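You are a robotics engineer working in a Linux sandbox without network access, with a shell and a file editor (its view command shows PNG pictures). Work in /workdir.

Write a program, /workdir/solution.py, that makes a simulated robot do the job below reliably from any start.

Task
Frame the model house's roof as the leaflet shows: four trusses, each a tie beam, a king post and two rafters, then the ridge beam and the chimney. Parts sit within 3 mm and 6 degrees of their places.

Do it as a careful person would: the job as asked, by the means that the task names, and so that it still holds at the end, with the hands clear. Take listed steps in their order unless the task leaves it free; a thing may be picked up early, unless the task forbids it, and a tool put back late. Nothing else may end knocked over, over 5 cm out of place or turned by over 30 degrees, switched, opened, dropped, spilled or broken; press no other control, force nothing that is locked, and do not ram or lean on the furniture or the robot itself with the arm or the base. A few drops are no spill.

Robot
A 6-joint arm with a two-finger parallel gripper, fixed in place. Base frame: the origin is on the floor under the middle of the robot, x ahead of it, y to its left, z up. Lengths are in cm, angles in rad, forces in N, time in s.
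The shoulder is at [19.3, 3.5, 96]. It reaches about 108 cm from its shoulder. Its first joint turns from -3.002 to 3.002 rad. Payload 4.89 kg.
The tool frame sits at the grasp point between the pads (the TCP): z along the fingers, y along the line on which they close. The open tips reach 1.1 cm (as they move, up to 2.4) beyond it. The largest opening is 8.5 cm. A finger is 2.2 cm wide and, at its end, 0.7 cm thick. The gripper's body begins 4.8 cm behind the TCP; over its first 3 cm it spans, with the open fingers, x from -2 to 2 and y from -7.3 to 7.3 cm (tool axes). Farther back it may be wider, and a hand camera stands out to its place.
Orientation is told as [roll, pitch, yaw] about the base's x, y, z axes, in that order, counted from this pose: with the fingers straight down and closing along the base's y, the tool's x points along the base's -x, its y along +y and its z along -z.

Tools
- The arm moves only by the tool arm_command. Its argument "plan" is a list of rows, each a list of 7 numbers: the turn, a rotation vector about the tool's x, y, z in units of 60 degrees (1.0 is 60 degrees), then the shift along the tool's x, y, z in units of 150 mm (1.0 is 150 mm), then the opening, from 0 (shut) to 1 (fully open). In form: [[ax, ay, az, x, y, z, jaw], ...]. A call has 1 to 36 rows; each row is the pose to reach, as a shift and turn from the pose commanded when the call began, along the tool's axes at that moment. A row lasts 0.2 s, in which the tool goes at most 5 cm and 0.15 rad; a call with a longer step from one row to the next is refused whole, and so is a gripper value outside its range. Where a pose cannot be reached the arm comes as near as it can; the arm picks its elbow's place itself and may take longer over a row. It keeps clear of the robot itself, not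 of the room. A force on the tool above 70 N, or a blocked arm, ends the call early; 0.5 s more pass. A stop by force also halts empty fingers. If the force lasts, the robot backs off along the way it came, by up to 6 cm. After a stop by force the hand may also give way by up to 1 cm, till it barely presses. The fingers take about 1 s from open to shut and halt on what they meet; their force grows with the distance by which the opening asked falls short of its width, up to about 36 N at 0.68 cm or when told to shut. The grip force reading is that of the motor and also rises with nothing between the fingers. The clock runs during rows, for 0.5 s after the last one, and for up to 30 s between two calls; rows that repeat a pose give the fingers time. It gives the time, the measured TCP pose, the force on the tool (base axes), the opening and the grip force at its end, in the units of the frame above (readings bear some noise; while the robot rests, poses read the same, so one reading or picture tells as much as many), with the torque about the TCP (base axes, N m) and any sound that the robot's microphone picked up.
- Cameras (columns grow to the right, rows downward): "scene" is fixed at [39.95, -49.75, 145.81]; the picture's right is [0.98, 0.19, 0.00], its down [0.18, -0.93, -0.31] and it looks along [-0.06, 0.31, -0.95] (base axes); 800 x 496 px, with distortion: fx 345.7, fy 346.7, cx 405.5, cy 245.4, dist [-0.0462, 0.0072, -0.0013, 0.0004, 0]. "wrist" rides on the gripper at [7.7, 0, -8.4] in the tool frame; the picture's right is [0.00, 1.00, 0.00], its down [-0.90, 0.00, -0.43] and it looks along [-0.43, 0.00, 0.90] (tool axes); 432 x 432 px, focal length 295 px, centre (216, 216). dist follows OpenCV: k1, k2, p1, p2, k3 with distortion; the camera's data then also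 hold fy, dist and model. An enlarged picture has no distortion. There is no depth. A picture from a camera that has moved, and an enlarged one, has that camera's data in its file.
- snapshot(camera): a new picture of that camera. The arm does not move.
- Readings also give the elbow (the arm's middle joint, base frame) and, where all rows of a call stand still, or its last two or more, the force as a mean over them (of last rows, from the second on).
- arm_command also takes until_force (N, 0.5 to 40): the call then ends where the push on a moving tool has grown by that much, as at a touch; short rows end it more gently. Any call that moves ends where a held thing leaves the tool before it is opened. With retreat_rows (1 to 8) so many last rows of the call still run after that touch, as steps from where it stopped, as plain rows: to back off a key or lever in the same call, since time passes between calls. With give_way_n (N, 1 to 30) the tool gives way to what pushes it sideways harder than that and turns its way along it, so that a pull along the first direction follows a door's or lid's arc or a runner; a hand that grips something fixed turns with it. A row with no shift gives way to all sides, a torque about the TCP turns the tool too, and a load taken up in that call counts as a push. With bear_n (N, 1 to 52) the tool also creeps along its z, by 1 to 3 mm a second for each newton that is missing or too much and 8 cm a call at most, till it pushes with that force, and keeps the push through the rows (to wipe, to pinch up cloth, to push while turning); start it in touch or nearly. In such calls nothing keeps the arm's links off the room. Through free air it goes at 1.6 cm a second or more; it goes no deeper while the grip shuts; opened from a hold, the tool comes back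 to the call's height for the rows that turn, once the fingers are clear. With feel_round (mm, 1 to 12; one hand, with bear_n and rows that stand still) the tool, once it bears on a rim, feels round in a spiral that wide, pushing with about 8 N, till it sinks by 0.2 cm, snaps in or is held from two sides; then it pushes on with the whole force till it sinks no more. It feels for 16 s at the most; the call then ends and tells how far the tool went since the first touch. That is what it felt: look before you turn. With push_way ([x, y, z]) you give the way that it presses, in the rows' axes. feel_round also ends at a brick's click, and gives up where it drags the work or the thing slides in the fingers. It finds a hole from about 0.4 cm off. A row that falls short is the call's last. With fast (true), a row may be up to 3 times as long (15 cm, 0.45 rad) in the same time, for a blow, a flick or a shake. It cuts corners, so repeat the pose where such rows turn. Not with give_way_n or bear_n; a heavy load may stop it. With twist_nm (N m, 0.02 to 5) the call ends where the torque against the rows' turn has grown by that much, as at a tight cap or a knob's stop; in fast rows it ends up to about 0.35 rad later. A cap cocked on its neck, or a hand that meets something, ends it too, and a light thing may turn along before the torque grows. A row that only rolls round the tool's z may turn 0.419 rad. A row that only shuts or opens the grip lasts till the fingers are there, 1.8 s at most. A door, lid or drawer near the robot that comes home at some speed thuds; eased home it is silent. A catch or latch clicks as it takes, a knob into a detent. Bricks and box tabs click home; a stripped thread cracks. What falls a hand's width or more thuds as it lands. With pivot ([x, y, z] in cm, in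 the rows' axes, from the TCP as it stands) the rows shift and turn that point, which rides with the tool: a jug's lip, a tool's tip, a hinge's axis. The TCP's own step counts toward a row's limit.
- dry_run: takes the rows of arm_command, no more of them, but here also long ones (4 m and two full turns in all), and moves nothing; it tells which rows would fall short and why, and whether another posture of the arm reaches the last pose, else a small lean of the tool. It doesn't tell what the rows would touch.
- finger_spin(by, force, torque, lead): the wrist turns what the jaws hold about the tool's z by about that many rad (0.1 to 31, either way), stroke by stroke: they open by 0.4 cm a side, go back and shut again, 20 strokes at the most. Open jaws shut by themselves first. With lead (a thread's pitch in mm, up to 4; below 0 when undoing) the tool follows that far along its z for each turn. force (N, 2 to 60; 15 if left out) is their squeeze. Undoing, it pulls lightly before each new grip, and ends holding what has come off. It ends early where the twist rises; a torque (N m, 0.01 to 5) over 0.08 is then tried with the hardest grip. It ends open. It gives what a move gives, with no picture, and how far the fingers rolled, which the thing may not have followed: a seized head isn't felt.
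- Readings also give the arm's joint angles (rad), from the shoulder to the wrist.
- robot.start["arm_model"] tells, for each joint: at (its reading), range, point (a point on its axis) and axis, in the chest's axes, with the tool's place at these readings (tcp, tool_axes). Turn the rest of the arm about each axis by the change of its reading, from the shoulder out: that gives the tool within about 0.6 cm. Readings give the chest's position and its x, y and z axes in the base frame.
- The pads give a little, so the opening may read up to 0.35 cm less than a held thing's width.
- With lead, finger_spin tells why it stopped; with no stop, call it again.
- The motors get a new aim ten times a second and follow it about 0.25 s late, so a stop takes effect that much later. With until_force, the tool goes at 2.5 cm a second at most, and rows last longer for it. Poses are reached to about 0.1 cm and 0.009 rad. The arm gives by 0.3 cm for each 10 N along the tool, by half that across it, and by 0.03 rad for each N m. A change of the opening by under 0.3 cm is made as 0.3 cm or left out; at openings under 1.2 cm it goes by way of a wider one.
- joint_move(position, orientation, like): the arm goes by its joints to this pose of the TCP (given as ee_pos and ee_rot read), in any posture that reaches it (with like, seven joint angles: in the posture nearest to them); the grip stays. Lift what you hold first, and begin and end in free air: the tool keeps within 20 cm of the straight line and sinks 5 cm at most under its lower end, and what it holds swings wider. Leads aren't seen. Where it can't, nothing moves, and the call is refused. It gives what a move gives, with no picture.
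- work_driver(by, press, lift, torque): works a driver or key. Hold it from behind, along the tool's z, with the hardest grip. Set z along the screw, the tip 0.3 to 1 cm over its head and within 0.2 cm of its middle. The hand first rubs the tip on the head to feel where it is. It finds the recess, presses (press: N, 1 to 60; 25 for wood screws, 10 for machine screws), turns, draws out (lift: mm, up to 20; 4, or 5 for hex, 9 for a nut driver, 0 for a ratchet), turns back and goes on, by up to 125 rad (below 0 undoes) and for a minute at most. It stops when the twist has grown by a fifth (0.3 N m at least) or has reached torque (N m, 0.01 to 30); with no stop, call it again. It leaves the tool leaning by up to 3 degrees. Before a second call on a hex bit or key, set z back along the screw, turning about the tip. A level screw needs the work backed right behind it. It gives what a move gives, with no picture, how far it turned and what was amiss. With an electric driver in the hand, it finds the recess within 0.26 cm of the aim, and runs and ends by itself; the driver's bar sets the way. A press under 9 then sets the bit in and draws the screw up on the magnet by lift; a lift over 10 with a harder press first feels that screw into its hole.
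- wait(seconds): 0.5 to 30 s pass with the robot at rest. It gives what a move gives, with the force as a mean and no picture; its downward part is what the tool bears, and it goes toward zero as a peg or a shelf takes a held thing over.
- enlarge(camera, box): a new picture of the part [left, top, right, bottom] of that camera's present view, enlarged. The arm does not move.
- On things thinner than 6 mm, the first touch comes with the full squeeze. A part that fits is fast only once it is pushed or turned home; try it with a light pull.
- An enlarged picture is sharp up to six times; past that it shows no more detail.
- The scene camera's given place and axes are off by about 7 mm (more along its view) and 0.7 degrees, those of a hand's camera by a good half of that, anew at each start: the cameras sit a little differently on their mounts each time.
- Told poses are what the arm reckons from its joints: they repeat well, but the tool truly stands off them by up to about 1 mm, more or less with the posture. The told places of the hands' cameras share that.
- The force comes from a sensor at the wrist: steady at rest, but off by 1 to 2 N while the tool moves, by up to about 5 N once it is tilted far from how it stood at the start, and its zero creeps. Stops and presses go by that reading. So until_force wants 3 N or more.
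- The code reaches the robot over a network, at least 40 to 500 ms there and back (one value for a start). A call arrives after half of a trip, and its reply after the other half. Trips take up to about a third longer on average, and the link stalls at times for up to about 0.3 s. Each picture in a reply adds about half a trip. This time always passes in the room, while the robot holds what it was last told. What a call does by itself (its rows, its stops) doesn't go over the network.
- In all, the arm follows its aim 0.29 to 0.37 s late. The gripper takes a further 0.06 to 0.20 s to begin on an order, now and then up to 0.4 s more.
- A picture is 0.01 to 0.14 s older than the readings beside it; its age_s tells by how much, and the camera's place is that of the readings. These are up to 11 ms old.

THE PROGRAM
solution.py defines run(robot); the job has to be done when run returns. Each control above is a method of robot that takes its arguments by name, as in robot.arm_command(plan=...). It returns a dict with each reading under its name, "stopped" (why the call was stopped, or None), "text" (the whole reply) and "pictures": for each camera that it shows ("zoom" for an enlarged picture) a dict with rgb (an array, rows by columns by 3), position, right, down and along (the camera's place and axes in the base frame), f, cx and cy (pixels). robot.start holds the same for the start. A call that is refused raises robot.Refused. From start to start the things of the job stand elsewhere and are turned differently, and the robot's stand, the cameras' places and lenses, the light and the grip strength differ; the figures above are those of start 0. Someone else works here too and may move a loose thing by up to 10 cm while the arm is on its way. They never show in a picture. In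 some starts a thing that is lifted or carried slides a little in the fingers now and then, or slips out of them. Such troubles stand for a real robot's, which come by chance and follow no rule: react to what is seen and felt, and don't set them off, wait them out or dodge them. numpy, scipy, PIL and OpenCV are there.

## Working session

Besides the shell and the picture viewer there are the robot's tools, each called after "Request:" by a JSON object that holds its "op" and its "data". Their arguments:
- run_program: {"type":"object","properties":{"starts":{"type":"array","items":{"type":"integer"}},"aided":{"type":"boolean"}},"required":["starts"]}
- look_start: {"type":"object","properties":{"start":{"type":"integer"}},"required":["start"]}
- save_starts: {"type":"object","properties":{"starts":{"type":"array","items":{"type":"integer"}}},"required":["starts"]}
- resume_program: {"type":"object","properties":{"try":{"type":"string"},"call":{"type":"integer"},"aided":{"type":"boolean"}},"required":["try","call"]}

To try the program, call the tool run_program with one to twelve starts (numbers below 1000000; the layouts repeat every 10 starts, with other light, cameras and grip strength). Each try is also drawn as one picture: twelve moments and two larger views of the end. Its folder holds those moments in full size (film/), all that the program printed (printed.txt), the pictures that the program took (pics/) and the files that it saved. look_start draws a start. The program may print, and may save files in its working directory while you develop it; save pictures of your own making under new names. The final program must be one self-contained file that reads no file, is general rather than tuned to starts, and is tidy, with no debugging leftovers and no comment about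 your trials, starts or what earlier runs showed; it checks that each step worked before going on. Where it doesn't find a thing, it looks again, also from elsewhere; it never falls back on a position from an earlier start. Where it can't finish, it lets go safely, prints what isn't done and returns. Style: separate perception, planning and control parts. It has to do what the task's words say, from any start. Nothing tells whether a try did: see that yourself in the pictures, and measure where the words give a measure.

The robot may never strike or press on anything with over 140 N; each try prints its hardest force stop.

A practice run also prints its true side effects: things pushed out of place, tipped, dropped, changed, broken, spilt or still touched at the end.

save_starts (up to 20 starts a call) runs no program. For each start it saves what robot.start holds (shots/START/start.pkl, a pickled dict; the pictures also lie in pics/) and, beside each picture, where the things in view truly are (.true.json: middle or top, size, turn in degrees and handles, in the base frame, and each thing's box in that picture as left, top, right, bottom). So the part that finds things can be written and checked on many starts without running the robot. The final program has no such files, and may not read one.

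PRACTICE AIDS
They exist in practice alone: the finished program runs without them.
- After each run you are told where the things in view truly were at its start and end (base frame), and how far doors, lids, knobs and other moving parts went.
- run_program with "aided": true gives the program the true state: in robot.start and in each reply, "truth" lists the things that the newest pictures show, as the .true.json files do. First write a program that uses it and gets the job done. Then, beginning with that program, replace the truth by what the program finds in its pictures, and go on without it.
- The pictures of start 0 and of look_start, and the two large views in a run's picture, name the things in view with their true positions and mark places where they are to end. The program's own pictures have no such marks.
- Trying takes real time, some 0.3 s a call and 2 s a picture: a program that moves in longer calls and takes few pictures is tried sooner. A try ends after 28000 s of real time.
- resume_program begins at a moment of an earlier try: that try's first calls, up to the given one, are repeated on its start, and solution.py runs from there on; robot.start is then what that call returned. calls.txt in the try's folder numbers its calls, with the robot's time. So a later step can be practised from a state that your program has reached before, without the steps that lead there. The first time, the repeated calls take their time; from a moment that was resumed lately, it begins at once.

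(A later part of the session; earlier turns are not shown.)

```bash
cd /workdir && cat src/50_plan.py; cat dev/tail.py
```

```text
# ======================================================================================================
# Planning: grasps, and routes by which a part gets to its place
# ======================================================================================================

HOVER, LIFT = 6.5, 3.0
HOP_COST, RETURN_COST = 2.0, 3.0
PLAYS = (1.6, 0.8)
ARRIVING, LEAVING = range(2)
BAR = unit((FOOT_KNEE - HEAD_KNEE, 0, -RAFTER_RISE))
BAR_MIDDLE, BAR_DEPTH = np.array([(FOOT_KNEE + HEAD_KNEE) / 2, 0, 0]), RAFTER_BLOCK * np.cos(RAFTER_SLOPE)
BLOCK_MIDDLES = [(s * (RAFTER_END - 1), 0, -s * (RAFTER_TOP - RAFTER_BLOCK / 2)) for s in (1, -1)]
# Where the pads can take a part: (point, closing direction, width).
GRIPS = {"tie": [((x, 0, 0), axis, 1.4) for x in (-7.5, -4.5, -1.7, 1.7, 4.5, 7.5) for axis in (Y, Z)],
         "ridge": [((x, 0, 0), axis, width) for x in (-6, -2, 2, 6) for axis, width in ((Y, 1.5), (Z, RIDGE_HEIGHT))],
         "post": [((0, 0, 7.6), X, 1.48), ((0, 0, 7.6), Y, 1.4), ((0, 0, 4.5), Y, 1.4)],
         "chimney": [((0, 0, z), axis, width) for z in (6, 8, 10) for axis, width in ((X, 2.76), (Y, 3.56))]
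         + [((0, 0, 12.2), X, 3.2), ((0, 0, 12.2), Y, 4.0)],
         "rafter": [(BAR_MIDDLE + along * BAR, axis, width) for along in (-1.6, 0, 1.6)
                    for axis, width in ((Y, 1.4), (np.cross(BAR, Y), BAR_DEPTH))]
         + [(middle, axis, width) for middle in BLOCK_MIDDLES for axis, width in ((Y, 1.4), (Z, RAFTER_BLOCK))]}


def alike(A, B):
    distance, angle = apart(A, B)
    return distance < 1.5 and angle < 0.3


class Grasp:
    """The tool's pose in a part's frame, the width between the pads, and what speaks against it."""

    def __init__(self, T, width, cost=0.0):
        self.T, self.width, self.cost = T, width, cost
        self.hull = apply(T, hand_hull(round(width + PLAYS[1], 2)))


@functools.lru_cache(None)
def grasps_of(kind):
    """All grasps that have enough of a part between the pads and leave the rest of it clear of the hand."""
    shape, found = SHAPES[kind], []
    pad = np.array([(x, 0, -z) for x in np.arange(-1, 1.1, 0.2) for z in np.arange(0.1, 3.8, 0.2)])
    for (point, closing, width), side in itertools.product(GRIPS[kind], (1, -1)):
        across = frame(side * closing, unit(np.cross(closing, Y if abs(closing[1]) < 0.5 else X)), point)
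        width = round(width, 2)
        for angle, depth in itertools.product(np.arange(0, 360, 15), (2.0, 1.2, 0.5, 0.2, -0.05, -0.4, -0.9)):
            tips = across @ turn(Y, angle * DEG) @ shift(0, 0, depth)
            held = pad[np.all([shape.depth(apply(tips, pad + s * (width / 2 - 0.03) * Y)) < 0 for s in (1, -1)], axis=0)]
            area, T = 0.04 * len(held), tips @ shift(0, 0, -fingertip(width))
            if area < 1.05:
                continue
            points = apply(inv(T), shape.surface)
            between = (np.abs(points[:, 0]) < 1.1) & (points[:, 2] < fingertip(width))
            if np.abs(points[between, 1]).max() > width / 2 + 0.04 or hand_distance(points, round(width + 0.3, 2), 1) < 0 or any(
                    hand_distance(points + back * Z, round(width + PLAYS[1], 2), 1) < 0 for back in (1.5, 3, 4.5)):
                continue
            lever = np.linalg.norm(apply(tips, held.mean(0)) - shape.centre)
            unseen = (points[:, 0] - 7.7 - 0.15 * (points[:, 2] + 8.4)).max() > 0
            end_on, deep = max(0, points[:, 2].max() - 9), max(0, -held[:, 2].mean() - 1.5)
            found.append(Grasp(T, width, 1.6 / min(area, 4.5) + 0.1 * lever + 0.3 * unseen + 0.2 * end_on + 0.3 * deep))
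    return found


class Station:
    """A pose in which a part can be set down, in its support's frame.

    The part sits in the support by the depth. Once let go, it shifts by the sag, in its own frame.
    """

    def __init__(self, local, support=None, depth=0.0, cost=0.0, place=None, sag=np.eye(4)):
        self.local, self.support, self.depth, self.cost, self.place, self.sag = local, support, depth, cost, place, sag

    @property
    def T(self):
        return self.local if self.support is None else self.support.T @ self.local

    @property
    def settled(self):
        return Station(self.T @ self.sag, depth=self.depth)

    @property
    def berth(self):
        return self.support.T[:3, :3] @ self.place.berth if self.place else np.zeros(3)


class Hop:
    """One carry: the grasp, the openings for taking and for leaving the part, and where it goes."""

    def __init__(self, grasp, to_take, to_leave, station):
        self.grasp, self.to_take, self.to_leave, self.station = grasp, to_take, to_leave, station


class Planner:
    """Chooses viewpoints, grasps and resting places from what the scene holds."""

    def __init__(self, kinematics, lens, scene):
        self.kinematics, self.lens, self.scene = kinematics, lens, scene
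        self.failed = []

    def space(self, *without):
        bodies = [body for body in self.scene.bodies + self.scene.lost if body not in without]
        return Space(self.kinematics, bodies, self.scene.table)

    def way(self, A, B, gap):
        """Legs that lead the hand and its load from A to B; None if there are none."""
        space = self.space()
        space.kinematics = self.kinematics.setting_out(A)
        return space.way(A, B, gap, self.scene.load)

    def overhead(self, bearing, outward, sideways, height):
        """A pose with the fingers down and the camera looking away from the robot."""
        position = apply(shift(*self.kinematics.base[:2], 0) @ turn(Z, bearing), (outward, sideways, height))
        return shift(position) @ turn(Z, self.kinematics.bearing(position)) @ DOWN

    def survey(self, start, gap, stagger):
        """Poses over the table around the house, row by row from the corner that is nearest to the start."""
        house, space, rows = self.scene.house.middle, self.space(), []
        bearing, reach = self.kinematics.bearing(house), np.linalg.norm((house - self.kinematics.base)[:2])
        side = 1 if self.kinematics.bearing(start[:3, 3]) < bearing else -1
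        for row, outward in enumerate(reach + np.array((-20, -2, 16)) + 9 * stagger):
            for sideways in (np.arange(-48, 49, 24) + 16 * stagger * (-1) ** row) * side * (-1) ** row:
                poses = (self.overhead(bearing, share * outward, share * sideways, self.scene.table + 32)
                         for share in (1.0, 0.94, 0.88, 0.82, 1.15))
                rows += itertools.islice((T for T in poses if space.room(T, gap, self.scene.load) > 2.5), 1)
        return rows

    def has_failed(self, tools):
        """For each of some tool poses, how often one much like it has led to a setback."""
        return sum(((np.linalg.norm(tools[:, :3, 3] - T[:3, 3], axis=1) < 2.0) & (np.abs(tools[:, :3, 1] @ T[:3, 1]) > 0.9)
                    & (tools[:, :3, 2] @ T[:3, 2] > 0.9) for T in self.failed), np.zeros(len(tools)))

    def viewpoints(self, points, count, distance, start, gap, subject=None, taken=()):
        """Tool poses that show some points from different sides, in the upper half of the picture."""
        middle, space, points = (points.min(0) + points.max(0)) / 2, self.space(), scattered(points, 16)
        blockers = [body for body in self.scene.bodies if subject is None or subject not in (body, body.bearer)]
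        sight = self.lens.seat[:3, :3] @ unit((0, -0.27, 1))
        bearing, options = self.kinematics.bearing(middle), []
        for tilt, around in [(0, 0), *itertools.product((20, 38), range(0, 360, 45))]:
            way = apply(turn(Z, bearing + around * DEG) @ turn(Y, tilt * DEG), Z)
            shown = 1 - np.any([body.shape.hides(body.T, middle + 40 * way, points) for body in blockers] or [0], axis=0).mean()
            for yaw in (0, -70, 70):
                level = turn(Z, bearing + yaw * DEG) @ DOWN
                axis = np.cross(level[:3, :3] @ sight, -way)
                turned = turn(unit(axis), np.arcsin(np.linalg.norm(axis))) @ level
                for farther in (1.0, 1.25, 1.5):
                    T = shift(middle + farther * distance * way - apply(turned, self.lens.seat[:3, 3])) @ turned
                    if space.room(T, gap, self.scene.load) > 2.5 and not self.has_failed(T[None])[0]:
                        options.append((T, way, (0.1 + shown) / farther ** 0.5))
                        break
        chosen, ways = [], [unit(view.T[:3, 3] - middle) for view in taken]

        def worth(option):
            T, way, shown = option
            novelty = min([np.linalg.norm(way - other) for other in ways] + [0.8]) if ways else way[2] - 0.2
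            return shown ** 2 * novelty - 0.06 * apart(T, ([start] + chosen)[-1])[1]

        while options and len(chosen) < count:
            T, way, _ = max(options, key=worth)
            chosen, ways = chosen + [T], ways + [way]
        return chosen

    def sockets(self, kind, space):
        """The ways in which a part can be stood in an empty square socket."""
        floors = [(holder, shift(0, 0, HOLDER_TOP - SOCKET_DEPTH), 0.0) for holder in self.scene.of_kind("holder")]
        floors.append((self.scene.house, shift(SOCKET_X, 0, SOCKET_TOP - SOCKET_DEPTH), 3.0))
        for (support, floor, cost), quarter, end in itertools.product(floors, range(4), range(len(STANDING[kind]))):
            standing, lean = STANDING[kind][end], LEANS.get((kind, support.kind), (0, 0))[end]
            station = Station(floor @ turn(Z, quarter * np.pi / 2) @ standing, support, SOCKET_DEPTH, cost,
                              sag=inv(standing) @ turn(Y, lean) @ standing)
            rim = (support.T @ floor)[2, 3] + SOCKET_DEPTH
            if all(space.load_room(SHAPES[kind], shift(0, 0, rise) @ station.T, rim + 0.2) > 0.6 for rise in (0, 2, 4)):
                yield station

    def inland(self, points):
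        """How far points lie within the stretch of the table that is known to be there."""
        return -(points[..., :2] @ self.scene.ground.equations[:, :2].T + self.scene.ground.equations[:, 2]).max(-1)

    def free_spots(self, space, count=3):
        """Points on the table, well within reach, that are farthest from all things."""
        low, high = self.scene.ground.min_bound, self.scene.ground.max_bound
        grid = np.array(list(itertools.product(np.arange(low[0], high[0], 1.5), np.arange(low[1], high[1], 1.5))))
        strain = np.maximum(np.abs(np.linalg.norm(grid - self.kinematics.base[:2], axis=1) - 65) - 15, 0)
        room = np.minimum(cKDTree(space.coarse[:, :2]).query(grid)[0], self.inland(grid) + 2) - 0.2 * strain
        for _ in range(count):
            spot = grid[room.argmax()]
            room[np.linalg.norm(grid - spot, axis=1) < 10] = -np.inf
            yield spot

    def lying_places(self, kind, space):
        """The ways in which a part can be laid on a free stretch of the table; one that fits no socket may stand on end."""
        shape, faces = SHAPES[kind], resting_faces(kind, 0.2 if STANDING[kind] else 0.05)
        for spot, face, eighth in itertools.product(self.free_spots(space), faces, range(8)):
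            turned = turn(Z, eighth * np.pi / 4) @ inv(frame(np.cross(face[:3], (1, 2, 3)), -face[:3])) @ shift(-shape.centre)
            T = shift(*spot, self.scene.table - apply(turned, shape.corners)[:, 2].min()) @ turned
            if space.load_room(shape, T, self.scene.table) > 1.5:
                yield Station(T, cost=1.0)

    def estimates(self, stations, grasps):
        """For each station and grasp, what speaks against the two as far as can be told without looking at the room."""
        size, found = max(len(grasp.hull) for grasp in grasps), []
        holds, hulls = np.array([grasp.T for grasp in grasps]), np.array([np.resize(grasp.hull, (size, 3)) for grasp in grasps])
        for station in stations:
            tools, lowest = station.T @ holds, (hulls @ station.T[2, :3]).min(1) + station.T[2, 3]
            lean = np.arccos(np.clip(-tools[:, 2, 2], -1, 1))
            camera_below = np.maximum(-tools[:, 2, 0], 0)
            if station.support:
                camera_below = 2 * camera_below + 60 * np.maximum(camera_below - 0.86, 0)
            found.append(np.where((lean < 80 * DEG) & (lowest > self.scene.table + 0.16),
                                  0.8 * lean ** 2 + 0.8 * camera_below + 4 * self.has_failed(tools), np.inf))
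        return found

    def rate(self, space, station, grasp):
        """What the lack of room costs at a station, and the opening with which the hand comes or goes."""
        T, best = station.T @ grasp.T, (np.inf, None)
        if space.hand_room(T, round(grasp.width + PLAYS[1], 2)) < 0.04:
            return best
        carrying = space.least_room([shift(0, 0, rise) @ T for rise in (0.0, 1.0, 2.2, station.depth + LIFT)], grasp.width)
        for play in PLAYS if carrying > (0.3 if station.place else 0.1) else ():
            gap = round(grasp.width + play, 2)
            room = min(carrying, play / 2, space.least_room(
                [shift(0, 0, 0.3) @ T] + [T @ shift(0, 0, -back) for back in (1.2, 2.6, 4.5)], gap))
            if room > 0.05 and space.hand_room(T @ shift(0, 0, -HOVER), gap) > 0.7:
                best = min(best, (0.4 / (room + 0.1), gap))
            if room >= 0.5:
                break
        return best

    def route(self, part, places, held=None, by_table=False, without=()):
        """The cheapest hops that take a part to one of the places, or onto the table if there are none; and their cost.

        The part rests in the scene, or it is held by the given grasp. The room at a station is only looked
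        into once a route would lead through it.
        """
        space = self.space(part, *without)
        goals = [Station(T, self.scene.house, place.depth, 0.0, place) for place in places for T in place.poses]
        strays = Space(self.kinematics, [body for body in self.scene.loose_parts() if body is not part], self.scene.table)
        goals = [goal for goal in goals if min(strays.load_room(part.shape, shift(0, 0, rise) @ goal.T) for rise in (0, 2, 4)) > 0.1]
        sockets = [socket for socket in self.sockets(part.kind, space) if held or not alike(socket.T, part.T)]
        lying = list(self.lying_places(part.kind, space)) if by_table or not places else []
        stations = [Station(part.T), *goals, *sockets, *lying]
        sides = stations, [station.settled for station in stations]
        grasps = grasps_of(part.kind) + [held] * (held is not None)
        plain = np.array([self.estimates(side, grasps) for side in sides])
        cost, opening = plain + 0.55, np.full(plain.shape, np.nan)
        cost[ARRIVING, 0] = np.inf
        if held:
            cost[LEAVING, 0], cost[LEAVING, 0, -1], opening[LEAVING, 0] = np.inf, 0.0, 0.0
            cost[LEAVING, 1:, -1] = np.inf
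        fees = np.array([grasp.cost for grasp in grasps]) + HOP_COST
        tolls = np.array([station.cost + RETURN_COST * sum(alike(station.T, T) for T in part.stays) for station in stations])
< truncated lines 251-306 >
...        rest = [other for other in off if other is not place]
                    if place not in covering and not any(below in off for _, below in place.joints) and frees([built[p] for p in rest]):
                        off = rest
                return [built[place] for place in reversed(off) if not self.scene.bears(place)]
        return []

    def lookout(self, station, gap):
        """From where to look at a station first: so high that the load would clear its support even if that had been moved."""
        load, space = self.scene.load, self.space()
        T = station.T @ inv(load.T)
        near = shift(station.berth + (station.depth + LIFT) * Z) @ T
        if station.support is None:
            return near
        top = max(body.corners[:, 2].max() for body in self.scene.bodies if station.support in (body, body.bearer))
        lowest = apply(near, np.vstack([hand_hull(gap), load.corners]))[:, 2].min()
        high = self.kinematics.raised(near, max(0.0, top + 1 - lowest))
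        return high if high is not None and space.room(high, gap, load) > 0.3 else near

    def over_free_table(self, gap):
        """A tool pose that holds the load as low-lying as can be, a little above a free stretch of the table."""
        load, space, options = self.scene.load, self.space(), []
        for spot, yaw, lean in itertools.product(self.free_spots(space), range(0, 360, 45), range(-60, 61, 15)):
            turned = turn(Z, yaw * DEG) @ DOWN @ turn(Y, lean * DEG)
            middle = apply(turned, load.middle)
            height = middle[2] - apply(turned, np.vstack([hand_hull(gap), load.corners]))[:, 2].min()
            T = shift((*spot, self.scene.table + height + 5) - middle) @ turned
            room = space.room(shift(0, 0, -3) @ T, gap, load)
            options.append((height + 0.01 * abs(lean) + 5 * max(0, 1.5 - room) + 4 * self.has_failed(T[None])[0], T))
        return min(options, key=lambda option: option[0])[1]

    def slides(self, part, space):
        """Shifts along which a part could be drawn over what it lies on, those first after which most grasps reach it."""
        least, found = min(space.load_room(part.shape, part.T, self.scene.table), 0.2) - 0.2, []
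        inland, grasps = min(self.inland(part.middle), 0) - 0.5, grasps_of(part.kind)[::3]
        for way in rings(0, 0, [(1, 0)], 12):
            for length in range(1, 13):
                station = Station(shift(length * way) @ part.T)
                if space.load_room(part.shape, station.T, self.scene.table) < least or self.inland(part.middle + length * way) < inland:
                    break
                if length % 3 == 0:
                    likely = np.flatnonzero(np.isfinite(self.estimates([station], grasps)[0]))
                    reaching = sum(np.isfinite(self.rate(space, station, grasps[k])[0]) for k in likely)
                    found.append((np.sqrt(reaching) - 0.05 * length, length * way))
        return [travel for _, travel in sorted(found, key=lambda pair: -pair[0])]

    def drag(self, part, without=()):
        """For a part that no grasp reaches: a tool pose with the shut fingertips on top of it, and the shift that frees it."""
        space, back, touches = self.space(part, *without), inv(part.T), []
        for point in np.unique([point for point, _, _ in GRIPS[part.kind]], axis=0):
            eye = apply(part.T, point) + 30 * Z
            top = eye - Z * min(part.shape.meet(k, apply(back, eye), -back[:3, 2]) for k in range(part.shape.block_count))
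            for yaw, lean in itertools.product(range(0, 360, 30), (0, 15, -15, 30, -30, 45)):
                T = shift(top) @ turn(Z, yaw * DEG) @ DOWN @ turn(Y, lean * DEG) @ shift(1.1 * np.sign(lean), 0, -fingertip(0))
                touches.append((np.linalg.norm(top - part.middle) + 0.03 * abs(lean) + 4 * self.has_failed(T[None])[0], T))
        touches = [T for _, T in sorted(touches, key=lambda touch: touch[0])
                   if space.least_room([shift(0, 0, rise) @ T for rise in (0, 2, 5)], 0.0) > 0.3]
        for travel, T in itertools.product(self.slides(part, space) if touches else (), touches):
            if space.least_room(straight(T, shift(travel) @ T, 1.5), 0.0) > 0.3:
                return T, travel
        return None


# ---- development tail
import pickle, os, time, sys, traceback
np.set_printoptions(suppress=True,linewidth=200,precision=3)
CFG=eval(open('/workdir/dev/cfg.txt').read())
def show(T): return str(np.round(T[:3,3],2))+str(np.round(Rotation.from_matrix(T[:3,:3]).as_euler('xyz',degrees=True),1))
def lean(T): return f"lean {np.degrees(np.arccos(np.clip(-T[2,2],-1,1))):.0f} camz {T[2,0]:.2f}"
LOGF=open('log.txt','w'); D=dict(calls=0,pics=[],b=None,ck=0)
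_print=print
def L(*a):
    b=D['b']; _print(f"[{D['calls']} t={b.arm.reading['t'] if b else 0:.0f}]",*a,file=LOGF,flush=True)
def print(*a): L('!!!',*a); _print(f"[{D['calls']}]",str(a[0])[:100])
class Counted:
    def __init__(s,r): s.r=r; s.start=r.start; s.Refused=r.Refused
    def __getattr__(s,n):
        f=getattr(s.r,n)
        def g(**k):
            out=f(**k); D['calls']+=1; return out
        return g
def wrap(cls,name,after=None,before=None):
    f=getattr(cls,name)
    def g(s,*a,**k):
        t0=time.process_time(); pre=before(s,*a,**k) if before else None
        out=f(s,*a,**k)
        if after: after(s,out,pre,time.process_time()-t0,*a,**k)
        return out
    setattr(cls,name,g)
def note():
    if D['pics'] and D['pics'][-1].get('view') is not None:
        p=D['pics'][-1]; v=p['view']; sc=D['b'].scene
        p.update(bodies=[(b.kind,b.T) for b in sc.bodies],riders=[(b.kind,b.T) for b in v.riders[1:]],offset=v.offset)
def _photo(s,pic,pre,dt,*a):
    if D['pics']: D['pics'][-1].pop('view',None)
    D['pics'].append(dict({k:pic[k] for k in ('position','right','down','along','f','cx','cy')},jpg=cv2.imencode('.jpg',pic['rgb'],[1,97,cv2.IMWRITE_JPEG_SAMPLING_FACTOR,cv2.IMWRITE_JPEG_SAMPLING_FACTOR_444])[1],name=f"{D['calls']} {sys._getframe(4).f_code.co_name}",gap=s.gap,tool=s.tool,bodies=[]))
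wrap(Arm,'photograph',_photo)
def _look(s,v,pre,dt,*a): D['pics'][-1]['view']=v; note()
wrap(Surveyor,'look',_look)
def _send(s,ok,pre,dt,poses,**o):
    r=s.reading
    if CFG.get('verbose') or 'bear_n' in o or not ok and o.get('until_force') in (None,GUARD_FORCE,15,20,8) and sys._getframe(4).f_code.co_name!='press': L('   send',len(poses),list(o.values())[:1],ok,'off',(s.tool-poses[-1])[:3,3].round(2),'%.3f'%apart(s.tool,poses[-1])[1],'F',r['wrist_force'],'M',r['wrist_torque'],'gap',r['finger_gap'],(r['stopped'] or '')[:60],[l for l in r['text'].split('\n') if l.split(':')[0] not in r and l.strip()][:3] if not ok and not r['stopped'] else '',r.get('sound',''))
wrap(Arm,'send',_send)
wrap(Arm,'press',lambda s,o,p,dt,T,*a:L('  press',o[0]<FREE_RUNNING,'twist %.2f'%o[1],'dF',(s.reading['wrist_force']-p).round(1),'short',(s.tool-T)[:3,3].round(2)),lambda s,*a:np.array(s.reading['wrist_force']))
wrap(Arm,'grip',lambda s,o,p,dt,op:L('  grip',op,'gap',s.gap,s.reading['grasp_force'],'F',s.reading['wrist_force']))
wrap(Scene,'find_house',lambda s,o,p,dt,*a:L('find_house',o,show(s.house.T) if o else '','%.1fs'%dt))
wrap(Scene,'calibrate',lambda s,o,p,dt,v:L('calibrated',show(s.house.T),show(v[0].lens.error),'%.2f'%s.merit(s.house,v,[]),v[0].lens.table_colour,'%.1fs'%dt))
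wrap(Scene,'detect',lambda s,o,p,dt,k,*a:(note(),dt>.01 and L('detect',k,[(b.middle.round(1).tolist(),round(float(b.merit),2),b.flat) for b in o],'missing',s.missing(k),'%.1fs'%dt)))
for n in ('follow','examine'): wrap(Scene,n,lambda s,o,p,dt,b,v,n=n:(note(),L(' ',n,f"pic {len(D['pics'])-1}",b.kind,o,'%.2f'%b.merit,b.flat,show(b.T),'moved',show(inv(p)@b.T))),lambda s,b,v:b.T)
wrap(Scene,'tell_apart',lambda s,o,p,dt,b,v,*a:(b.conviction<15 or apart(p[0],b.T)[1]>1) and L('  tell_apart %.0f -> %.0f'%(p[1],b.conviction),'load'*b.rides,'FLIPPED'*int(apart(p[0],b.T)[1]>1)),lambda s,b,*a:(b.T,b.conviction))
wrap(Scene,'track_load',lambda s,o,p,dt,v:(note(),D.update(track='',load=f"pic {len(D['pics'])-1} load {s.load.merit:.2f} slid {(shift(0,0,-1.5)@s.load.T@inv(p)@shift(0,0,1.5))[[0,2],3].round(2)} {rotation_vector(s.load.T@inv(p))[1]/DEG:.1f}")),lambda s,v:s.load.T)
def _track(s,o,p,dt,b,v):
    note(); D['track']=f"{b.kind} {o:.2f} {(inv(p)@b.T)[:2,3].round(2)}"
    if len(v)>1: L('ROOF',D['track'],[round(float(s.merit(b,v,s.bodies)),2) for b in s.built.values()])
wrap(Scene,'track',_track,lambda s,b,v:b.T)
def _enter(s,o,p,dt,b):
    c=[(np.linalg.norm(Body(b.kind,s.house.T@T).middle-Body(b.kind,p[0]).middle)+apart(s.house.T@T,p[0])[1],P.name,T) for st in STEPS for P in st if P.kind==b.kind for T in P.poses]
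    if c:
        e,n,T=min(c,key=lambda c:c[0])
        if e<2 and not (o and p[1]): L('ENTER',n,o,show(inv(s.house.T@T)@p[0]))
wrap(Scene,'enter',_enter,lambda s,b:(b.T,b.bearer))
wrap(Planner,'in_the_way',lambda s,o,p,dt,b:L('IN THE WAY of',b.kind,[P.name for P,q in s.scene.built.items() if q in o],'%.1fs'%dt))
wrap(Planner,'drag',lambda s,o,p,dt,b,*a:not a and L('DRAG',b.kind,b.middle.round(1),o and (show(o[0]),lean(o[0]),o[1].round(1)),'%.1fs'%dt))
wrap(Builder,'put_aside',None,lambda s:L('PUT ASIDE'))
wrap(Surveyor,'take_stock',None,lambda s:L('TAKE STOCK'))
wrap(Scene,'lose',None,lambda s,b:L('LOSE',b.kind,b.middle.round(1),'%.2f'%b.merit))
wrap(Scene,'drop',None,lambda s,T:L('DROP',s.load.kind,apply(T,s.load.middle).round(1),'house frame',apply(inv(s.house.T)@T,s.load.middle).round(1)))
wrap(Planner,'route',lambda s,o,p,dt,b,*a,**k:'without' not in k and L(' route',b.kind,b.middle.round(1),'%.1f'%o[1],[(float(h.grasp.width),float(h.to_take),h.station.support and h.station.support.kind,lean(h.station.T@h.grasp.T)) for h in o[0] or []],'%.1fs'%dt))
wrap(Builder,'take',None,lambda s,b,h:L('TAKE',b.kind,show(b.T),'tip',apply(h.grasp.T,(0,0,2.4)).round(1),lean(b.T@h.grasp.T)))
wrap(Builder,'put',None,lambda s,h:L('PUT',h.station.place.name if h.station.place else h.station.support and h.station.support.kind))
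wrap(Builder,'sight',lambda s,o,p,dt,st:L('  sight',D['load'],D['track'],'off',show(inv(s.scene.house.T)@s.arm.tool@s.scene.load.T@inv(inv(s.scene.house.T)@o@s.scene.load.T))[:0],(inv(s.scene.house.T)[:3,:3]@(apply(s.arm.tool,s.scene.load.middle)-apply(o,s.scene.load.middle))).round(2),(inv(s.scene.house.T)[:3,:3]@rotation_vector(s.arm.tool@inv(o))/DEG).round(1)))
def checkpoint(s,*a):
    sc=s.scene; note()
    if sc.load or D['ck']==D['calls']: return
    D['ck']=D['calls']
    keep={b:b.views for b in sc.bodies+sc.lost}; names=[p for st in STEPS for p in st]
    B=[dict({k:v for k,v in vars(b).items() if k not in('shape','views','bearer')},built=next((names.index(p) for p,q in sc.built.items() if q is b),None),lost=b in sc.lost,spot=b.shape is SPOT,latest=b is s.latest) for b in sc.bodies+sc.lost]
    pickle.dump(dict(B=B,start=D['start'],error=s.lens.error,colour=s.lens.table_colour,table=sc.table,bounds=sc.bounds,ground=sc.ground.points,aim=s.arm.aim,doubt=s.arm.doubt,opening=s.arm.opening,reading={k:v for k,v in s.arm.reading.items() if k!='pictures'},calls=D['calls']),open(f"ck{D['calls']}.pkl",'wb'))
    L('--- checkpoint',D['calls'],'built',len(sc.built))
    if len(sc.built)>=CFG.get('upto',99) or s.arm.reading['t']>CFG.get('tmax',1e9): raise SystemExit
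wrap(Builder,'step',None,lambda s:s.scene.ground is not None and checkpoint(s))
def restore(robot,f):
    d=pickle.load(open(f,'rb')); robot.start=d['start']; s=Builder(robot); sc=s.scene; names=[p for st in STEPS for p in st]
    for e in d['B']:
        b=Body(e['kind'],e['T'],SPOT if e.get('spot') else None); vars(b).update({k:v for k,v in e.items() if k not in('built','lost','latest')}); (sc.lost if e['lost'] else sc.bodies).append(b)
        if b.kind=='house': sc.house=b
        if e['built'] is not None: sc.built[names[e['built']]]=b; b.bearer=sc.house
        if e['latest']: s.latest=b
    s.lens.error,s.lens.table_colour,sc.table,sc.bounds,sc.ground=d['error'],d['colour'],d['table'],d['bounds'],ConvexHull(d['ground'])
    s.arm.aim,s.arm.doubt,s.arm.opening,s.arm.reading,D['calls'],D['start']=d['aim'],d['doubt'],d['opening'],d['reading'],d['calls'],d['start']
    return s
wrap(Scene,'take_up',lambda s,*a:setattr(s.load,'tested',0))
_follow=Arm.follow; RNG=np.random.default_rng()
def follow(s,legs,h):
    b=D['b']; load=b.scene.load if b else None
    if load is not None and not load.examined and not getattr(load,'tested',0) and CFG.get('sab'):
        load.tested=1
        if RNG.random()<CFG['sab'].get(load.kind,0) and D.setdefault('sab',{}).get(load.kind,0)<CFG.get('sabmax',2):
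            D['sab'][load.kind]=D['sab'].get(load.kind,0)+1
            rows=[];st=s.aim
            for leg in legs:
                for r in eased([st,*leg]): rows+=r
                st=leg[-1]
            k=min(int(len(rows)*RNG.uniform(*CFG.get('sabat',(0,1)))),len(rows)-1); rows=(rows+rows[-1:]*2)[:k+3]
            if len(rows)>34: s.send(rows[:-20]); rows=rows[-20:]
            back=inv(s.aim); plan=[[*(rotation_vector(back@T)/(60*DEG)).tolist(),*((back@T)[:3,3]/15).tolist(),0.0 if i<len(rows)-3 else (s.gap+2)/8.5] for i,T in enumerate(rows)]
            s.reading=s.robot.arm_command(plan=plan); s.aim=rows[-1]; L('SABOTAGE',k,s.reading.get('sound')); raise Slip('let go on purpose')
    return _follow(s,legs,h)
Arm.follow=follow
def run(robot):
    robot=Counted(robot)
    if CFG.get('resume'):
        fs=[CFG['resume']] if isinstance(CFG['resume'],str) else CFG['resume']; st=robot.start
        f=min(fs,key=lambda f:(lambda r:abs(r['t']-st['t'])/1000+np.abs(np.subtract(r['ee_pos'],st['ee_pos'])).sum())(pickle.load(open(f,'rb'))['reading']))
        b=restore(robot,f); b.checked=len(b.scene.built)
    else:
        st=robot.start; D['start']=dict(st,pictures={'wrist':dict(st['pictures']['wrist'],rgb=st['pictures']['wrist']['rgb'][:1])}); b=Builder(robot)
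    D['b']=b
    global MOST_SETBACKS
    MOST_SETBACKS=CFG.get('setbacks',MOST_SETBACKS)
    try:
        b.build(); b.finish()
        if CFG.get('leaflet'):
            lf=b.scene.of_kind('leaflet')[0]; c=apply(lf.T,(LEAFLET_DEPTH/2,0,14)); n=lf.T[:3,:3]@unit((-28,0,LEAFLET_DEPTH+8))
            for d in (40,46,52):
                C=frame(-Z,-n,c+d*n); T=C@inv(b.lens.seat)@turn(X,0)
                if b.planner.space().room(T,b.gap)>2:
                    b.go(T)
                    for k,bx in enumerate(([40,90,220,230],[210,90,390,230],[40,200,220,340],[210,200,390,340])):
                        cv2.imwrite(f'leaf{k}.jpg',robot.enlarge(camera='wrist',box=bx)['pictures']['zoom']['rgb'][:,:,::-1])
                    break
    except SystemExit: pass
    except Exception: _print(traceback.format_exc()[-900:]); L(traceback.format_exc())
    finally:
        note()
        for p in D['pics']: p.pop('view',None)
        pickle.dump(dict(log=D['pics'],error=b.lens.error,colour=b.lens.table_colour,start=D['start']),open('log.pkl','wb')); L('END cpu %.0f'%time.process_time()); LOGF.close()
```

```bash
cd /workdir && sed -n 249,308p src/50_plan.py; cat dev/lib.py; grep -n "chimney" runs/026_start72/log.txt | cut -c1-220 | tail -60
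```

```text
        fees = np.array([grasp.cost for grasp in grasps]) + HOP_COST
        tolls = np.array([station.cost + RETURN_COST * sum(alike(station.T, T) for T in part.stays) for station in stations])
        is_goal = np.array([station in (goals if places else lying) for station in stations])
        for _ in range(1500):
            value = np.where(is_goal, 0.0, np.inf)
            for _ in range(4):
                arriving = cost[ARRIVING] + value[:, None]
                leaving = cost[LEAVING] + arriving.min(0) + fees
                value = np.where(is_goal, 0.0, leaving.min(1) + tolls)
            if not np.isfinite(value[0]):
                break
            here, hops, rated = 0, [], True
            while not is_goal[here] and rated:
                ranked = [g for g in np.argsort(leaving[here])[:8] if np.isfinite(leaving[here, g])]
                g, there = ranked[0], arriving[:, ranked[0]].argmin()
                hops.append(Hop(grasps[g], opening[LEAVING, here, g], opening[ARRIVING, there, g], stations[there]))
                rated = not np.isnan(hops[-1].to_take + hops[-1].to_leave)
                for k in () if rated else ranked:
                    for side, s in ((LEAVING, here), (ARRIVING, arriving[:, k].argmin())):
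                        if np.isnan(opening[side, s, k]) and np.isfinite(cost[LEAVING, here, k]):
                            lack, gap = self.rate(space, sides[side][s], grasps[k])
                            cost[side, s, k], opening[side, s, k] = plain[side, s, k] + lack, gap or 0.0
                here = there
            if rated:
                return hops, value[0]
        return None, np.inf

    def queue(self, kind, latest):
        """The loose parts of a kind with what speaks against taking each, in the order in which to try them.

        What lies on top goes first, and then what lies nearest to the house.
        """
        house, found = self.scene.house, []
        for part in [part for part in self.scene.loose_parts() if part.kind == kind]:
            others = Space(self.kinematics, [body for body in self.scene.loose_parts() if body is not part], self.scene.table)
            covered = any(others.load_room(part.shape, shift(0, 0, rise) @ part.T) < -0.25 for rise in (0.8, 1.8, 3.0))
            distance = np.linalg.norm((part.middle - house.middle)[:2]) - 30 * (part.middle[2] - self.scene.table > 1.0)
            found.append((10 * covered - 5 * (part is latest), distance, part))
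        return [(part, toll) for toll, _, part in sorted(found, key=lambda entry: entry[:2])]

    def in_the_way(self, part):
        """The built parts that have to come off before one that fell among them can be taken or dragged out, the topmost first."""
        built = self.scene.built

        def covers(body):
            space = Space(self.kinematics, [body], self.scene.table)
            return any(space.load_room(part.shape, shift(0, 0, rise) @ part.T, self.scene.table) < -0.25 for rise in range(1, 15))

        places = [place for step in STEPS for place in sorted(step, key=lambda place: -np.linalg.norm(
            apply(self.scene.house.T, place.T[:3, 3]) - part.middle)) if place in built]
        covering = [place for place in places if covers(built[place])]
        for frees in (lambda off: self.route(part, (), without=off)[0], lambda off: self.drag(part, off)):
            if not covering and frees(()):
                return []
            off = list(places)
            if frees(list(built.values())):
                for place in places:
                    rest = [other for other in off if other is not place]
                    if place not in covering and not any(below in off for _, below in place.joints) and frees([built[p] for p in rest]):
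                        off = rest
import sys,pickle,glob,time
sys.path.insert(0,'/workdir/dev')
from mont import mont
for f in sorted(glob.glob('/workdir/src/*.py')): exec(compile(open(f).read(),f,'exec'))
np.set_printoptions(suppress=True,linewidth=200,precision=3)
def at(x,y,z,yaw,rx=0,ry=0): return shift(x,y,z)@turn(Z,yaw*DEG)@turn(Y,ry*DEG)@turn(X,rx*DEG)
def show(T): return str(np.round(T[:3,3],2))+str(np.round(Rotation.from_matrix(T[:3,:3]).as_euler('xyz',degrees=True),1))
def draw(view,bodies,k=2,others=None):
    im=cv2.resize(view.rgb[:,:,::-1],None,fx=k,fy=k,interpolation=cv2.INTER_CUBIC)
    for t in traces(bodies,[view],others or bodies):
        t.search(.12)
        for p,c,m,n in zip(t.pixels,t.clarity,t.miss,t.noise):
            x,y=np.round((p+.5)*k-.5).astype(int); im[max(y,0):y+2,max(x,0):x+2]=(0,255,0) if c>.5 and abs(m)<1.5*n else (255,0,255)
    return im
def survey(s,run='009'):
    d=pickle.load(open(f'/workdir/runs/{run}_start{s}/log.pkl','rb')); st=d['start']
    tool=pose(Rotation.from_euler('xyz',st['ee_rot']).as_matrix(),st['ee_pos'])@DOWN
    lens=Lens(st['pictures']['wrist'],tool)
    return st,lens,[View(p,lens,p['gap']) for p in d['log']]
def true_house(st):
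    t=[t for t in st['truth'] if t['name']=='model house'][0]
    return at(*t['centre'][:2],74,t['yaw'])@shift(1.75,0,0)
def calib0(lens,V):
    P=[]
    for v in V[:4]:
        p=Body('pads',v.tool,pads_shape(v.gap),True); v.riders.append(p); P.append(p)
    fit({p:np.zeros(6) for p in P},V[:4],[],[1.5,1.2,1,.6,.3,.2,.1,.1],lens_spread=np.r_[[.6]*3,[.0]*3])
    return P
def calib(lens,V,h,P):
    fit({h:np.array([1,1,1,.001,.001,.1])},V,[],[1.4,1,.6],drift=0)
    fit({h:np.array([1,1,1,.001,.001,.1]),**{p:np.zeros(6) for p in P}},V,[],[.45,.45,.35,.3,.2,.15,.1,.1,.1],lens_spread=np.r_[[.3]*3,[.01]*3])
NAMES={'rafter':'rafter','tie beam':'tie','king post':'post','model house':'house'}
def compare(bodies,truth):
    out=[]
    for t in truth:
        k=NAMES.get(t['name']); c=[b for b in bodies if b.kind==k]
        if not c: out.append(f"NO {k}"); continue
        b=min(c,key=lambda b:np.linalg.norm(b.middle-t['centre'])); d=np.linalg.norm(b.middle-t['centre'])
        dy=(np.degrees(np.arctan2(b.T[1,0],b.T[0,0]))-t['yaw']+180)%360-180; tilt=np.degrees(np.arccos(b.T[2,2]))
        if k!='rafter': dy=(dy+90)%180-90
        bad=d>.35 or 3<abs(dy)<177
        if bad: out.append(f"{k} {t['centre']} d={d:.2f} dy={dy:.0f} tilt {tilt:.0f}/{t['tilt']} m={b.merit:.2f}")
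        elif abs(dy)>90: out.append('flip')
    return out
def load_det(s):
    st,lens,V=survey(s); lens.table_colour=table_colour(V[:4]); sc=Scene()
    B,lens.error,O=pickle.load(open(f'/workdir/dev/det{s}.pkl','rb'))
    for v,o in zip(V,O): v.offset=o
    for k,T,f in B: b=Body(k,T); b.flat=f; sc.bodies.append(b)
    sc.house=sc.bodies[0]; sc.table=sc.house.T[2,3]; sc.low,sc.high=sc.house.middle[:2]-(45,70),sc.house.middle[:2]+(50,70)
    return st,lens,V,sc
def load_old(s):
    st,lens,V,sc=load_det(s); kin=Kinematics(st); pl=Planner(kin,lens,sc)
    sc.house.T[2,3]-=.18; sc.table-=.18
    for b in sc.bodies[1:]:
        if b.flat: b.T[2,3]+=sc.table+RACK_PLATE*(b.kind=='post')-apply(b.T,b.shape.corners)[:,2].min()
    sc.ground=ConvexHull(np.vstack([apply(b.T,b.shape.corners)[:,:2] for b in sc.bodies if b.kind!='leaflet']))
    return st,lens,V,sc,kin,pl
def rundir(r): return sorted(glob.glob(f'/workdir/runs/{r}' if '_' in r else f'/workdir/runs/{r}_*'))[0]
def logged(r):
    d=pickle.load(open(rundir(r)+'/log.pkl','rb')); st=d['start']
    tool=pose(Rotation.from_euler('xyz',st['ee_rot']).as_matrix(),st['ee_pos'])@DOWN
    lens=Lens(st['pictures']['wrist'],tool); lens.error=d['error']; lens.table_colour=d['colour']; d['lens']=lens
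    def V(i):
        p=d['log'][i]; v=View(dict(p,rgb=cv2.imdecode(p['jpg'],1)),lens,p['gap']); v.offset=p.get('offset',v.offset)
        R=[Body(k,T,rides=True) for k,T in p.get('riders',[]) if k in SHAPES]; v.riders+=R
        return v,[Body(k,T) for k,T in p['bodies']],R
    return d,V
def ckload(r,n=None):
    fs=sorted(glob.glob(rundir(r)+'/ck*.pkl'),key=lambda f:int(f.split('ck')[-1][:-4]))
    f=[f for f in fs if n is None or int(f.split('ck')[-1][:-4])<=n][-1]
    d=pickle.load(open(f,'rb'))
    class R: start=d['start']
    s=Builder(R); sc=s.scene; names=[p for st in STEPS for p in st]
    for e in d['B']:
        b=Body(e['kind'],e['T'],SPOT if e.get('spot') else None); vars(b).update({k:v for k,v in e.items() if k not in('built','lost','latest')}); (sc.lost if e['lost'] else sc.bodies).append(b)
        if b.kind=='house': sc.house=b
        if e['built'] is not None: sc.built[names[e['built']]]=b; b.bearer=sc.house
    s.lens.error,s.lens.table_colour,sc.table,sc.bounds,sc.ground=d['error'],d['colour'],d['table'],d['bounds'],ConvexHull(d['ground'])
    s.arm.aim,s.arm.opening,s.arm.reading=d['aim'],d['opening'],d['reading']
    return s
def desc(T): return f"lean {np.degrees(np.arccos(np.clip(-T[2,2],-1,1))):.0f} camz {T[2,0]:.2f}"
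def plan_view(sc,path='/workdir/v/a.png',k=9,extra=()):
    P=np.vstack([apply(b.T,b.shape.corners) for b in sc.bodies]); lo,hi=P.min(0)-4,P.max(0)+4
    im=np.full((int((hi[0]-lo[0])*k),int((hi[1]-lo[1])*k),3),255,np.uint8)
    px=lambda p:np.round(np.c_[(hi[1]-p[:,1])*k,(hi[0]-p[:,0])*k]).astype(np.int32)
    for b in list(sc.bodies)+list(extra):
        col={'rafter':(0,0,200),'post':(0,0,0),'tie':(0,160,160),'hand':(255,0,0)}.get(b.kind,(120,120,120))
        for h in b.shape.hulls: cv2.polylines(im,[cv2.convexHull(px(apply(b.T,h)))],True,col,1)
    if path: cv2.imwrite(path,im)
    return im
265:[398 t=847] ENTER rafter 2 on the chimney's side True [-0.    0.06  0.01][ 0.   0.  -0.2]
272:[407 t=866] PUT rafter 3 on the chimney's side
280:[419 t=886] ENTER rafter 3 on the chimney's side True [-0.01 -0.03 -0.08][-0.4 -0.3  0.2]
321:[489 t=1022] PUT rafter 4 on the chimney's side
336:[512 t=1059] ENTER rafter 4 on the chimney's side True [ 0.05  0.03 -0.11][ 0.4  0.1 -0.5]
664:[980 t=2268]  route chimney [30.5 84.3 80.4] 5.6 [(4.0, 5.6, 'house', 'lean 0 camz 0.00')] 1.7s
665:[980 t=2268] TAKE chimney [30.47 84.29 73.91][  0.   -0.  162.4] tip [ 0.   0.  10.9] lean 0 camz 0.00
666:[982 t=2276]   follow pic 314 chimney True 0.88 True [30.46 84.15 73.91][ -0.   -0.  161.9] moved [-0.04  0.14  0.  ][-0.  -0.  -0.5]
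668:[985 t=2284] PUT chimney
671:[986 t=2287] DROP chimney [39.7 72.5 95.5] house frame [13.9 23.4 21.5]
674:[993 t=2296] detect chimney [] missing 1 0.5s
675:[1001 t=2304] detect chimney [([34.0, 90.4, 76.9], 0.53, False)] missing 0 1.6s
677:[1005 t=2313]   examine pic 323 chimney True 0.76 False [35.82 86.52 75.48][  1.8  88.8 108.7] moved [ 0.61 -2.75 10.07][177.5  20.1 -94.7]
678:[1005 t=2313]  route chimney [33.9 92.7 75.6] inf [] 0.0s
679:[1005 t=2313]  route chimney [33.9 92.7 75.6] 14.6 [(3.56, 5.16, None, 'lean 16 camz 0.28'), (3.56, 5.16, 'holder', 'lean 45 camz 0.71'), (2.76, 4.36, 'house', 'lean 60 camz 0.87')] 4.4s
680:[1005 t=2313] TAKE chimney [35.82 86.52 75.48][  1.8  88.8 108.7] tip [0.5 0.  6.1] lean 16 camz 0.28
681:[1007 t=2325]   follow pic 324 chimney True 0.72 False [35.72 86.76 75.37][  5.6  88.4 112.5] moved [0.11 0.02 0.26][-0.  -0.4  0.1]
685:[1011 t=2334] DROP chimney [33.8 92.9 78.9] house frame [25.1 41.4  4.9]
688:[1018 t=2344] detect chimney [([34.9, 91.5, 75.4], 0.68, True)] missing 0 0.9s
690:[1018 t=2344]  route chimney [34.9 91.5 75.4] 10.4 [(3.56, 5.16, 'holder', 'lean 60 camz 0.87'), (2.76, 4.36, 'house', 'lean 60 camz 0.87')] 1.1s
691:[1018 t=2344]  route chimney [34.9 91.5 75.4] 10.4 [(3.56, 5.16, 'holder', 'lean 60 camz 0.87'), (2.76, 4.36, 'house', 'lean 60 camz 0.87')] 4.4s
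692:[1018 t=2344] TAKE chimney [32.13 97.42 75.25][  0.   88.8 -65.2] tip [0.2 0.  9.9] lean 29 camz -0.48
693:[1020 t=2359]   follow pic 328 chimney True 0.66 True [32.01 97.52 75.25][  0.   88.8 -64.5] moved [-0.   -0.07 -0.14][-0.7  0.   0. ]
694:[1024 t=2365]   examine pic 330 chimney True 0.93 False [37.71 85.47 75.38][-36.3  89.   79. ] moved [ 0.15 -0.05 13.32][-179.8    2.     0.6]
695:[1024 t=2365] !!! Trying again: a chimney is not where it was.
697:[1024 t=2365]  route chimney [34.9 91.3 75.5] inf [] 0.0s
698:[1024 t=2365]  route chimney [34.9 91.3 75.5] 14.6 [(3.56, 5.16, None, 'lean 16 camz 0.28'), (3.56, 5.16, 'holder', 'lean 45 camz 0.71'), (2.76, 4.36, 'house', 'lean 60 camz 0.87')] 4.6s
699:[1024 t=2365] TAKE chimney [37.71 85.47 75.38][-36.3  89.   79. ] tip [0.2 0.  6.1] lean 16 camz 0.27
700:[1026 t=2378]   follow pic 331 chimney True 0.97 False [37.72 85.45 75.32][-30.7  88.8  84.7] moved [ 0.05 -0.   -0.03][-0.1 -0.2 -0. ]
704:[1030 t=2388] DROP chimney [36.5 89.2 93.8] house frame [24.1 36.9 19.8]
707:[1037 t=2398] detect chimney [([34.7, 90.9, 75.5], 0.71, False)] missing 0 0.9s
709:[1041 t=2405]   examine pic 336 chimney True 0.75 False [31.74 96.65 75.59][128.4  89.2  66. ] moved [-0.05  0.01 -0.03][-0.1 -0.2 -0. ]
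710:[1041 t=2405]  route chimney [34.8 90.9 75.5] 10.5 [(3.56, 5.16, 'holder', 'lean 60 camz 0.87'), (2.76, 4.36, 'house', 'lean 60 camz 0.87')] 0.9s
711:[1041 t=2405]  route chimney [34.8 90.9 75.5] 10.5 [(3.56, 5.16, 'holder', 'lean 60 camz 0.87'), (2.76, 4.36, 'house', 'lean 60 camz 0.87')] 1.2s
712:[1041 t=2405] TAKE chimney [31.74 96.65 75.59][128.4  89.2  66. ] tip [-0.  0.  6.] lean 30 camz -0.51
713:[1043 t=2412]   follow pic 337 chimney True 0.74 False [31.62 96.89 75.53][101.3  89.4  39. ] moved [ 0.07  0.   -0.26][ 0.  -0.4 -0.1]
735:[1130 t=2572] DROP chimney [63.4 29.  76.3] house frame [ -2.6 -23.5   2.4]
737:[1137 t=2584] detect chimney [([63.2, 28.8, 75.5], 0.7, False)] missing 0 0.9s
740:[1141 t=2591] ENTER rafter 3 on the chimney's side True [-0.03  0.06  0.01][ 0.1  0.1 -0.2]
746:[1149 t=2601] ENTER rafter 4 on the chimney's side True [-0.02  0.08  0.02][-0.   0.3 -0.2]
749:[1153 t=2609]   examine pic 386 chimney True 0.72 False [67.77 33.39 75.77][167.7  88.8  32.6] moved [-0.16 -0.02  0.07][ 0.  -0.   0.7]
750:[1153 t=2609]  route chimney [63.2 28.8 75.6] 10.1 [(3.56, 5.16, 'holder', 'lean 45 camz 0.71'), (2.76, 4.36, 'house', 'lean 60 camz 0.87')] 1.4s
751:[1153 t=2609]  route chimney [63.2 28.8 75.6] 10.1 [(3.56, 5.16, 'holder', 'lean 45 camz 0.71'), (2.76, 4.36, 'house', 'lean 60 camz 0.87')] 1.6s
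752:[1153 t=2609] TAKE chimney [67.77 33.39 75.77][167.7  88.8  32.6] tip [0.2 0.  5.8] lean 46 camz -0.72
753:[1155 t=2617]   follow pic 387 chimney True 0.56 False [67.83 33.43 75.67][173.8  88.9  38.7] moved [ 0.1   0.02 -0.07][-0.  -0.  -0.1]
758:[1166 t=2657] DROP chimney [63.5 29.1 76.2] house frame [ -2.6 -23.5   2.3]
759:[1167 t=2661] !!! Trying again: the chimney did not sit in the fingers as it should.
761:[1173 t=2669] detect chimney [([63.0, 28.6, 75.4], 0.92, False)] missing 0 0.9s
763:[1177 t=2675]   examine pic 393 chimney True 0.93 False [58.44 23.96 75.4 ][-3.4 89.3 41.6] moved [-0.08  0.02 -0.  ][ 0.1  0.4 -0.4]
764:[1177 t=2675]  route chimney [63.  28.6 75.5] 10.3 [(3.56, 5.16, 'holder', 'lean 45 camz 0.71'), (2.76, 4.36, 'house', 'lean 60 camz 0.87')] 1.1s
765:[1177 t=2675]  route chimney [63.  28.6 75.5] 10.3 [(3.56, 5.16, 'holder', 'lean 45 camz 0.71'), (2.76, 4.36, 'house', 'lean 60 camz 0.87')] 1.4s
766:[1177 t=2675] TAKE chimney [58.44 23.96 75.4 ][-3.4 89.3 41.6] tip [-0.  0.  6.] lean 44 camz -0.70
767:[1179 t=2686]   follow pic 394 chimney True 0.85 False [58.38 23.9  75.32][-1.3 89.  43.8] moved [ 0.08  0.   -0.1 ][-0.1 -0.3  0. ]
776:[1195 t=2727]   follow pic 398 chimney True 0.74 False [29.7  78.11 73.92][ 0.1 -1.4 43.7] moved [0.22 0.05 0.01][ 0.1 -1.2  0.3]
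778:[1195 t=2727]  route chimney [29.6 78.  80.4] 8.5 [(2.76, 4.36, 'house', 'lean 60 camz 0.87')] 0.4s
779:[1195 t=2727] TAKE chimney [29.7  78.11 73.92][ 0.1 -1.4 43.7] tip [ 0.  -0.3 10.2] lean 60 camz 0.87
780:[1199 t=2744]   follow pic 399 chimney True 0.89 False [29.53 77.98 73.93][ 0.1 -0.  43.6] moved [-0.21  0.02  0.01][-0.   1.4 -0.1]
782:[1202 t=2752] PUT chimney
789:[1215 t=2779]   follow pic 403 chimney True 0.90 False [39.5  37.38 75.12][  -0.1    0.1 -130.7] moved [ 0.02 -0.05  0.01][-0.2  0.1  1. ]
790:[1215 t=2779] ENTER chimney True [ 0.03  0.   -0.04][-0.   0.1  1.1]
```

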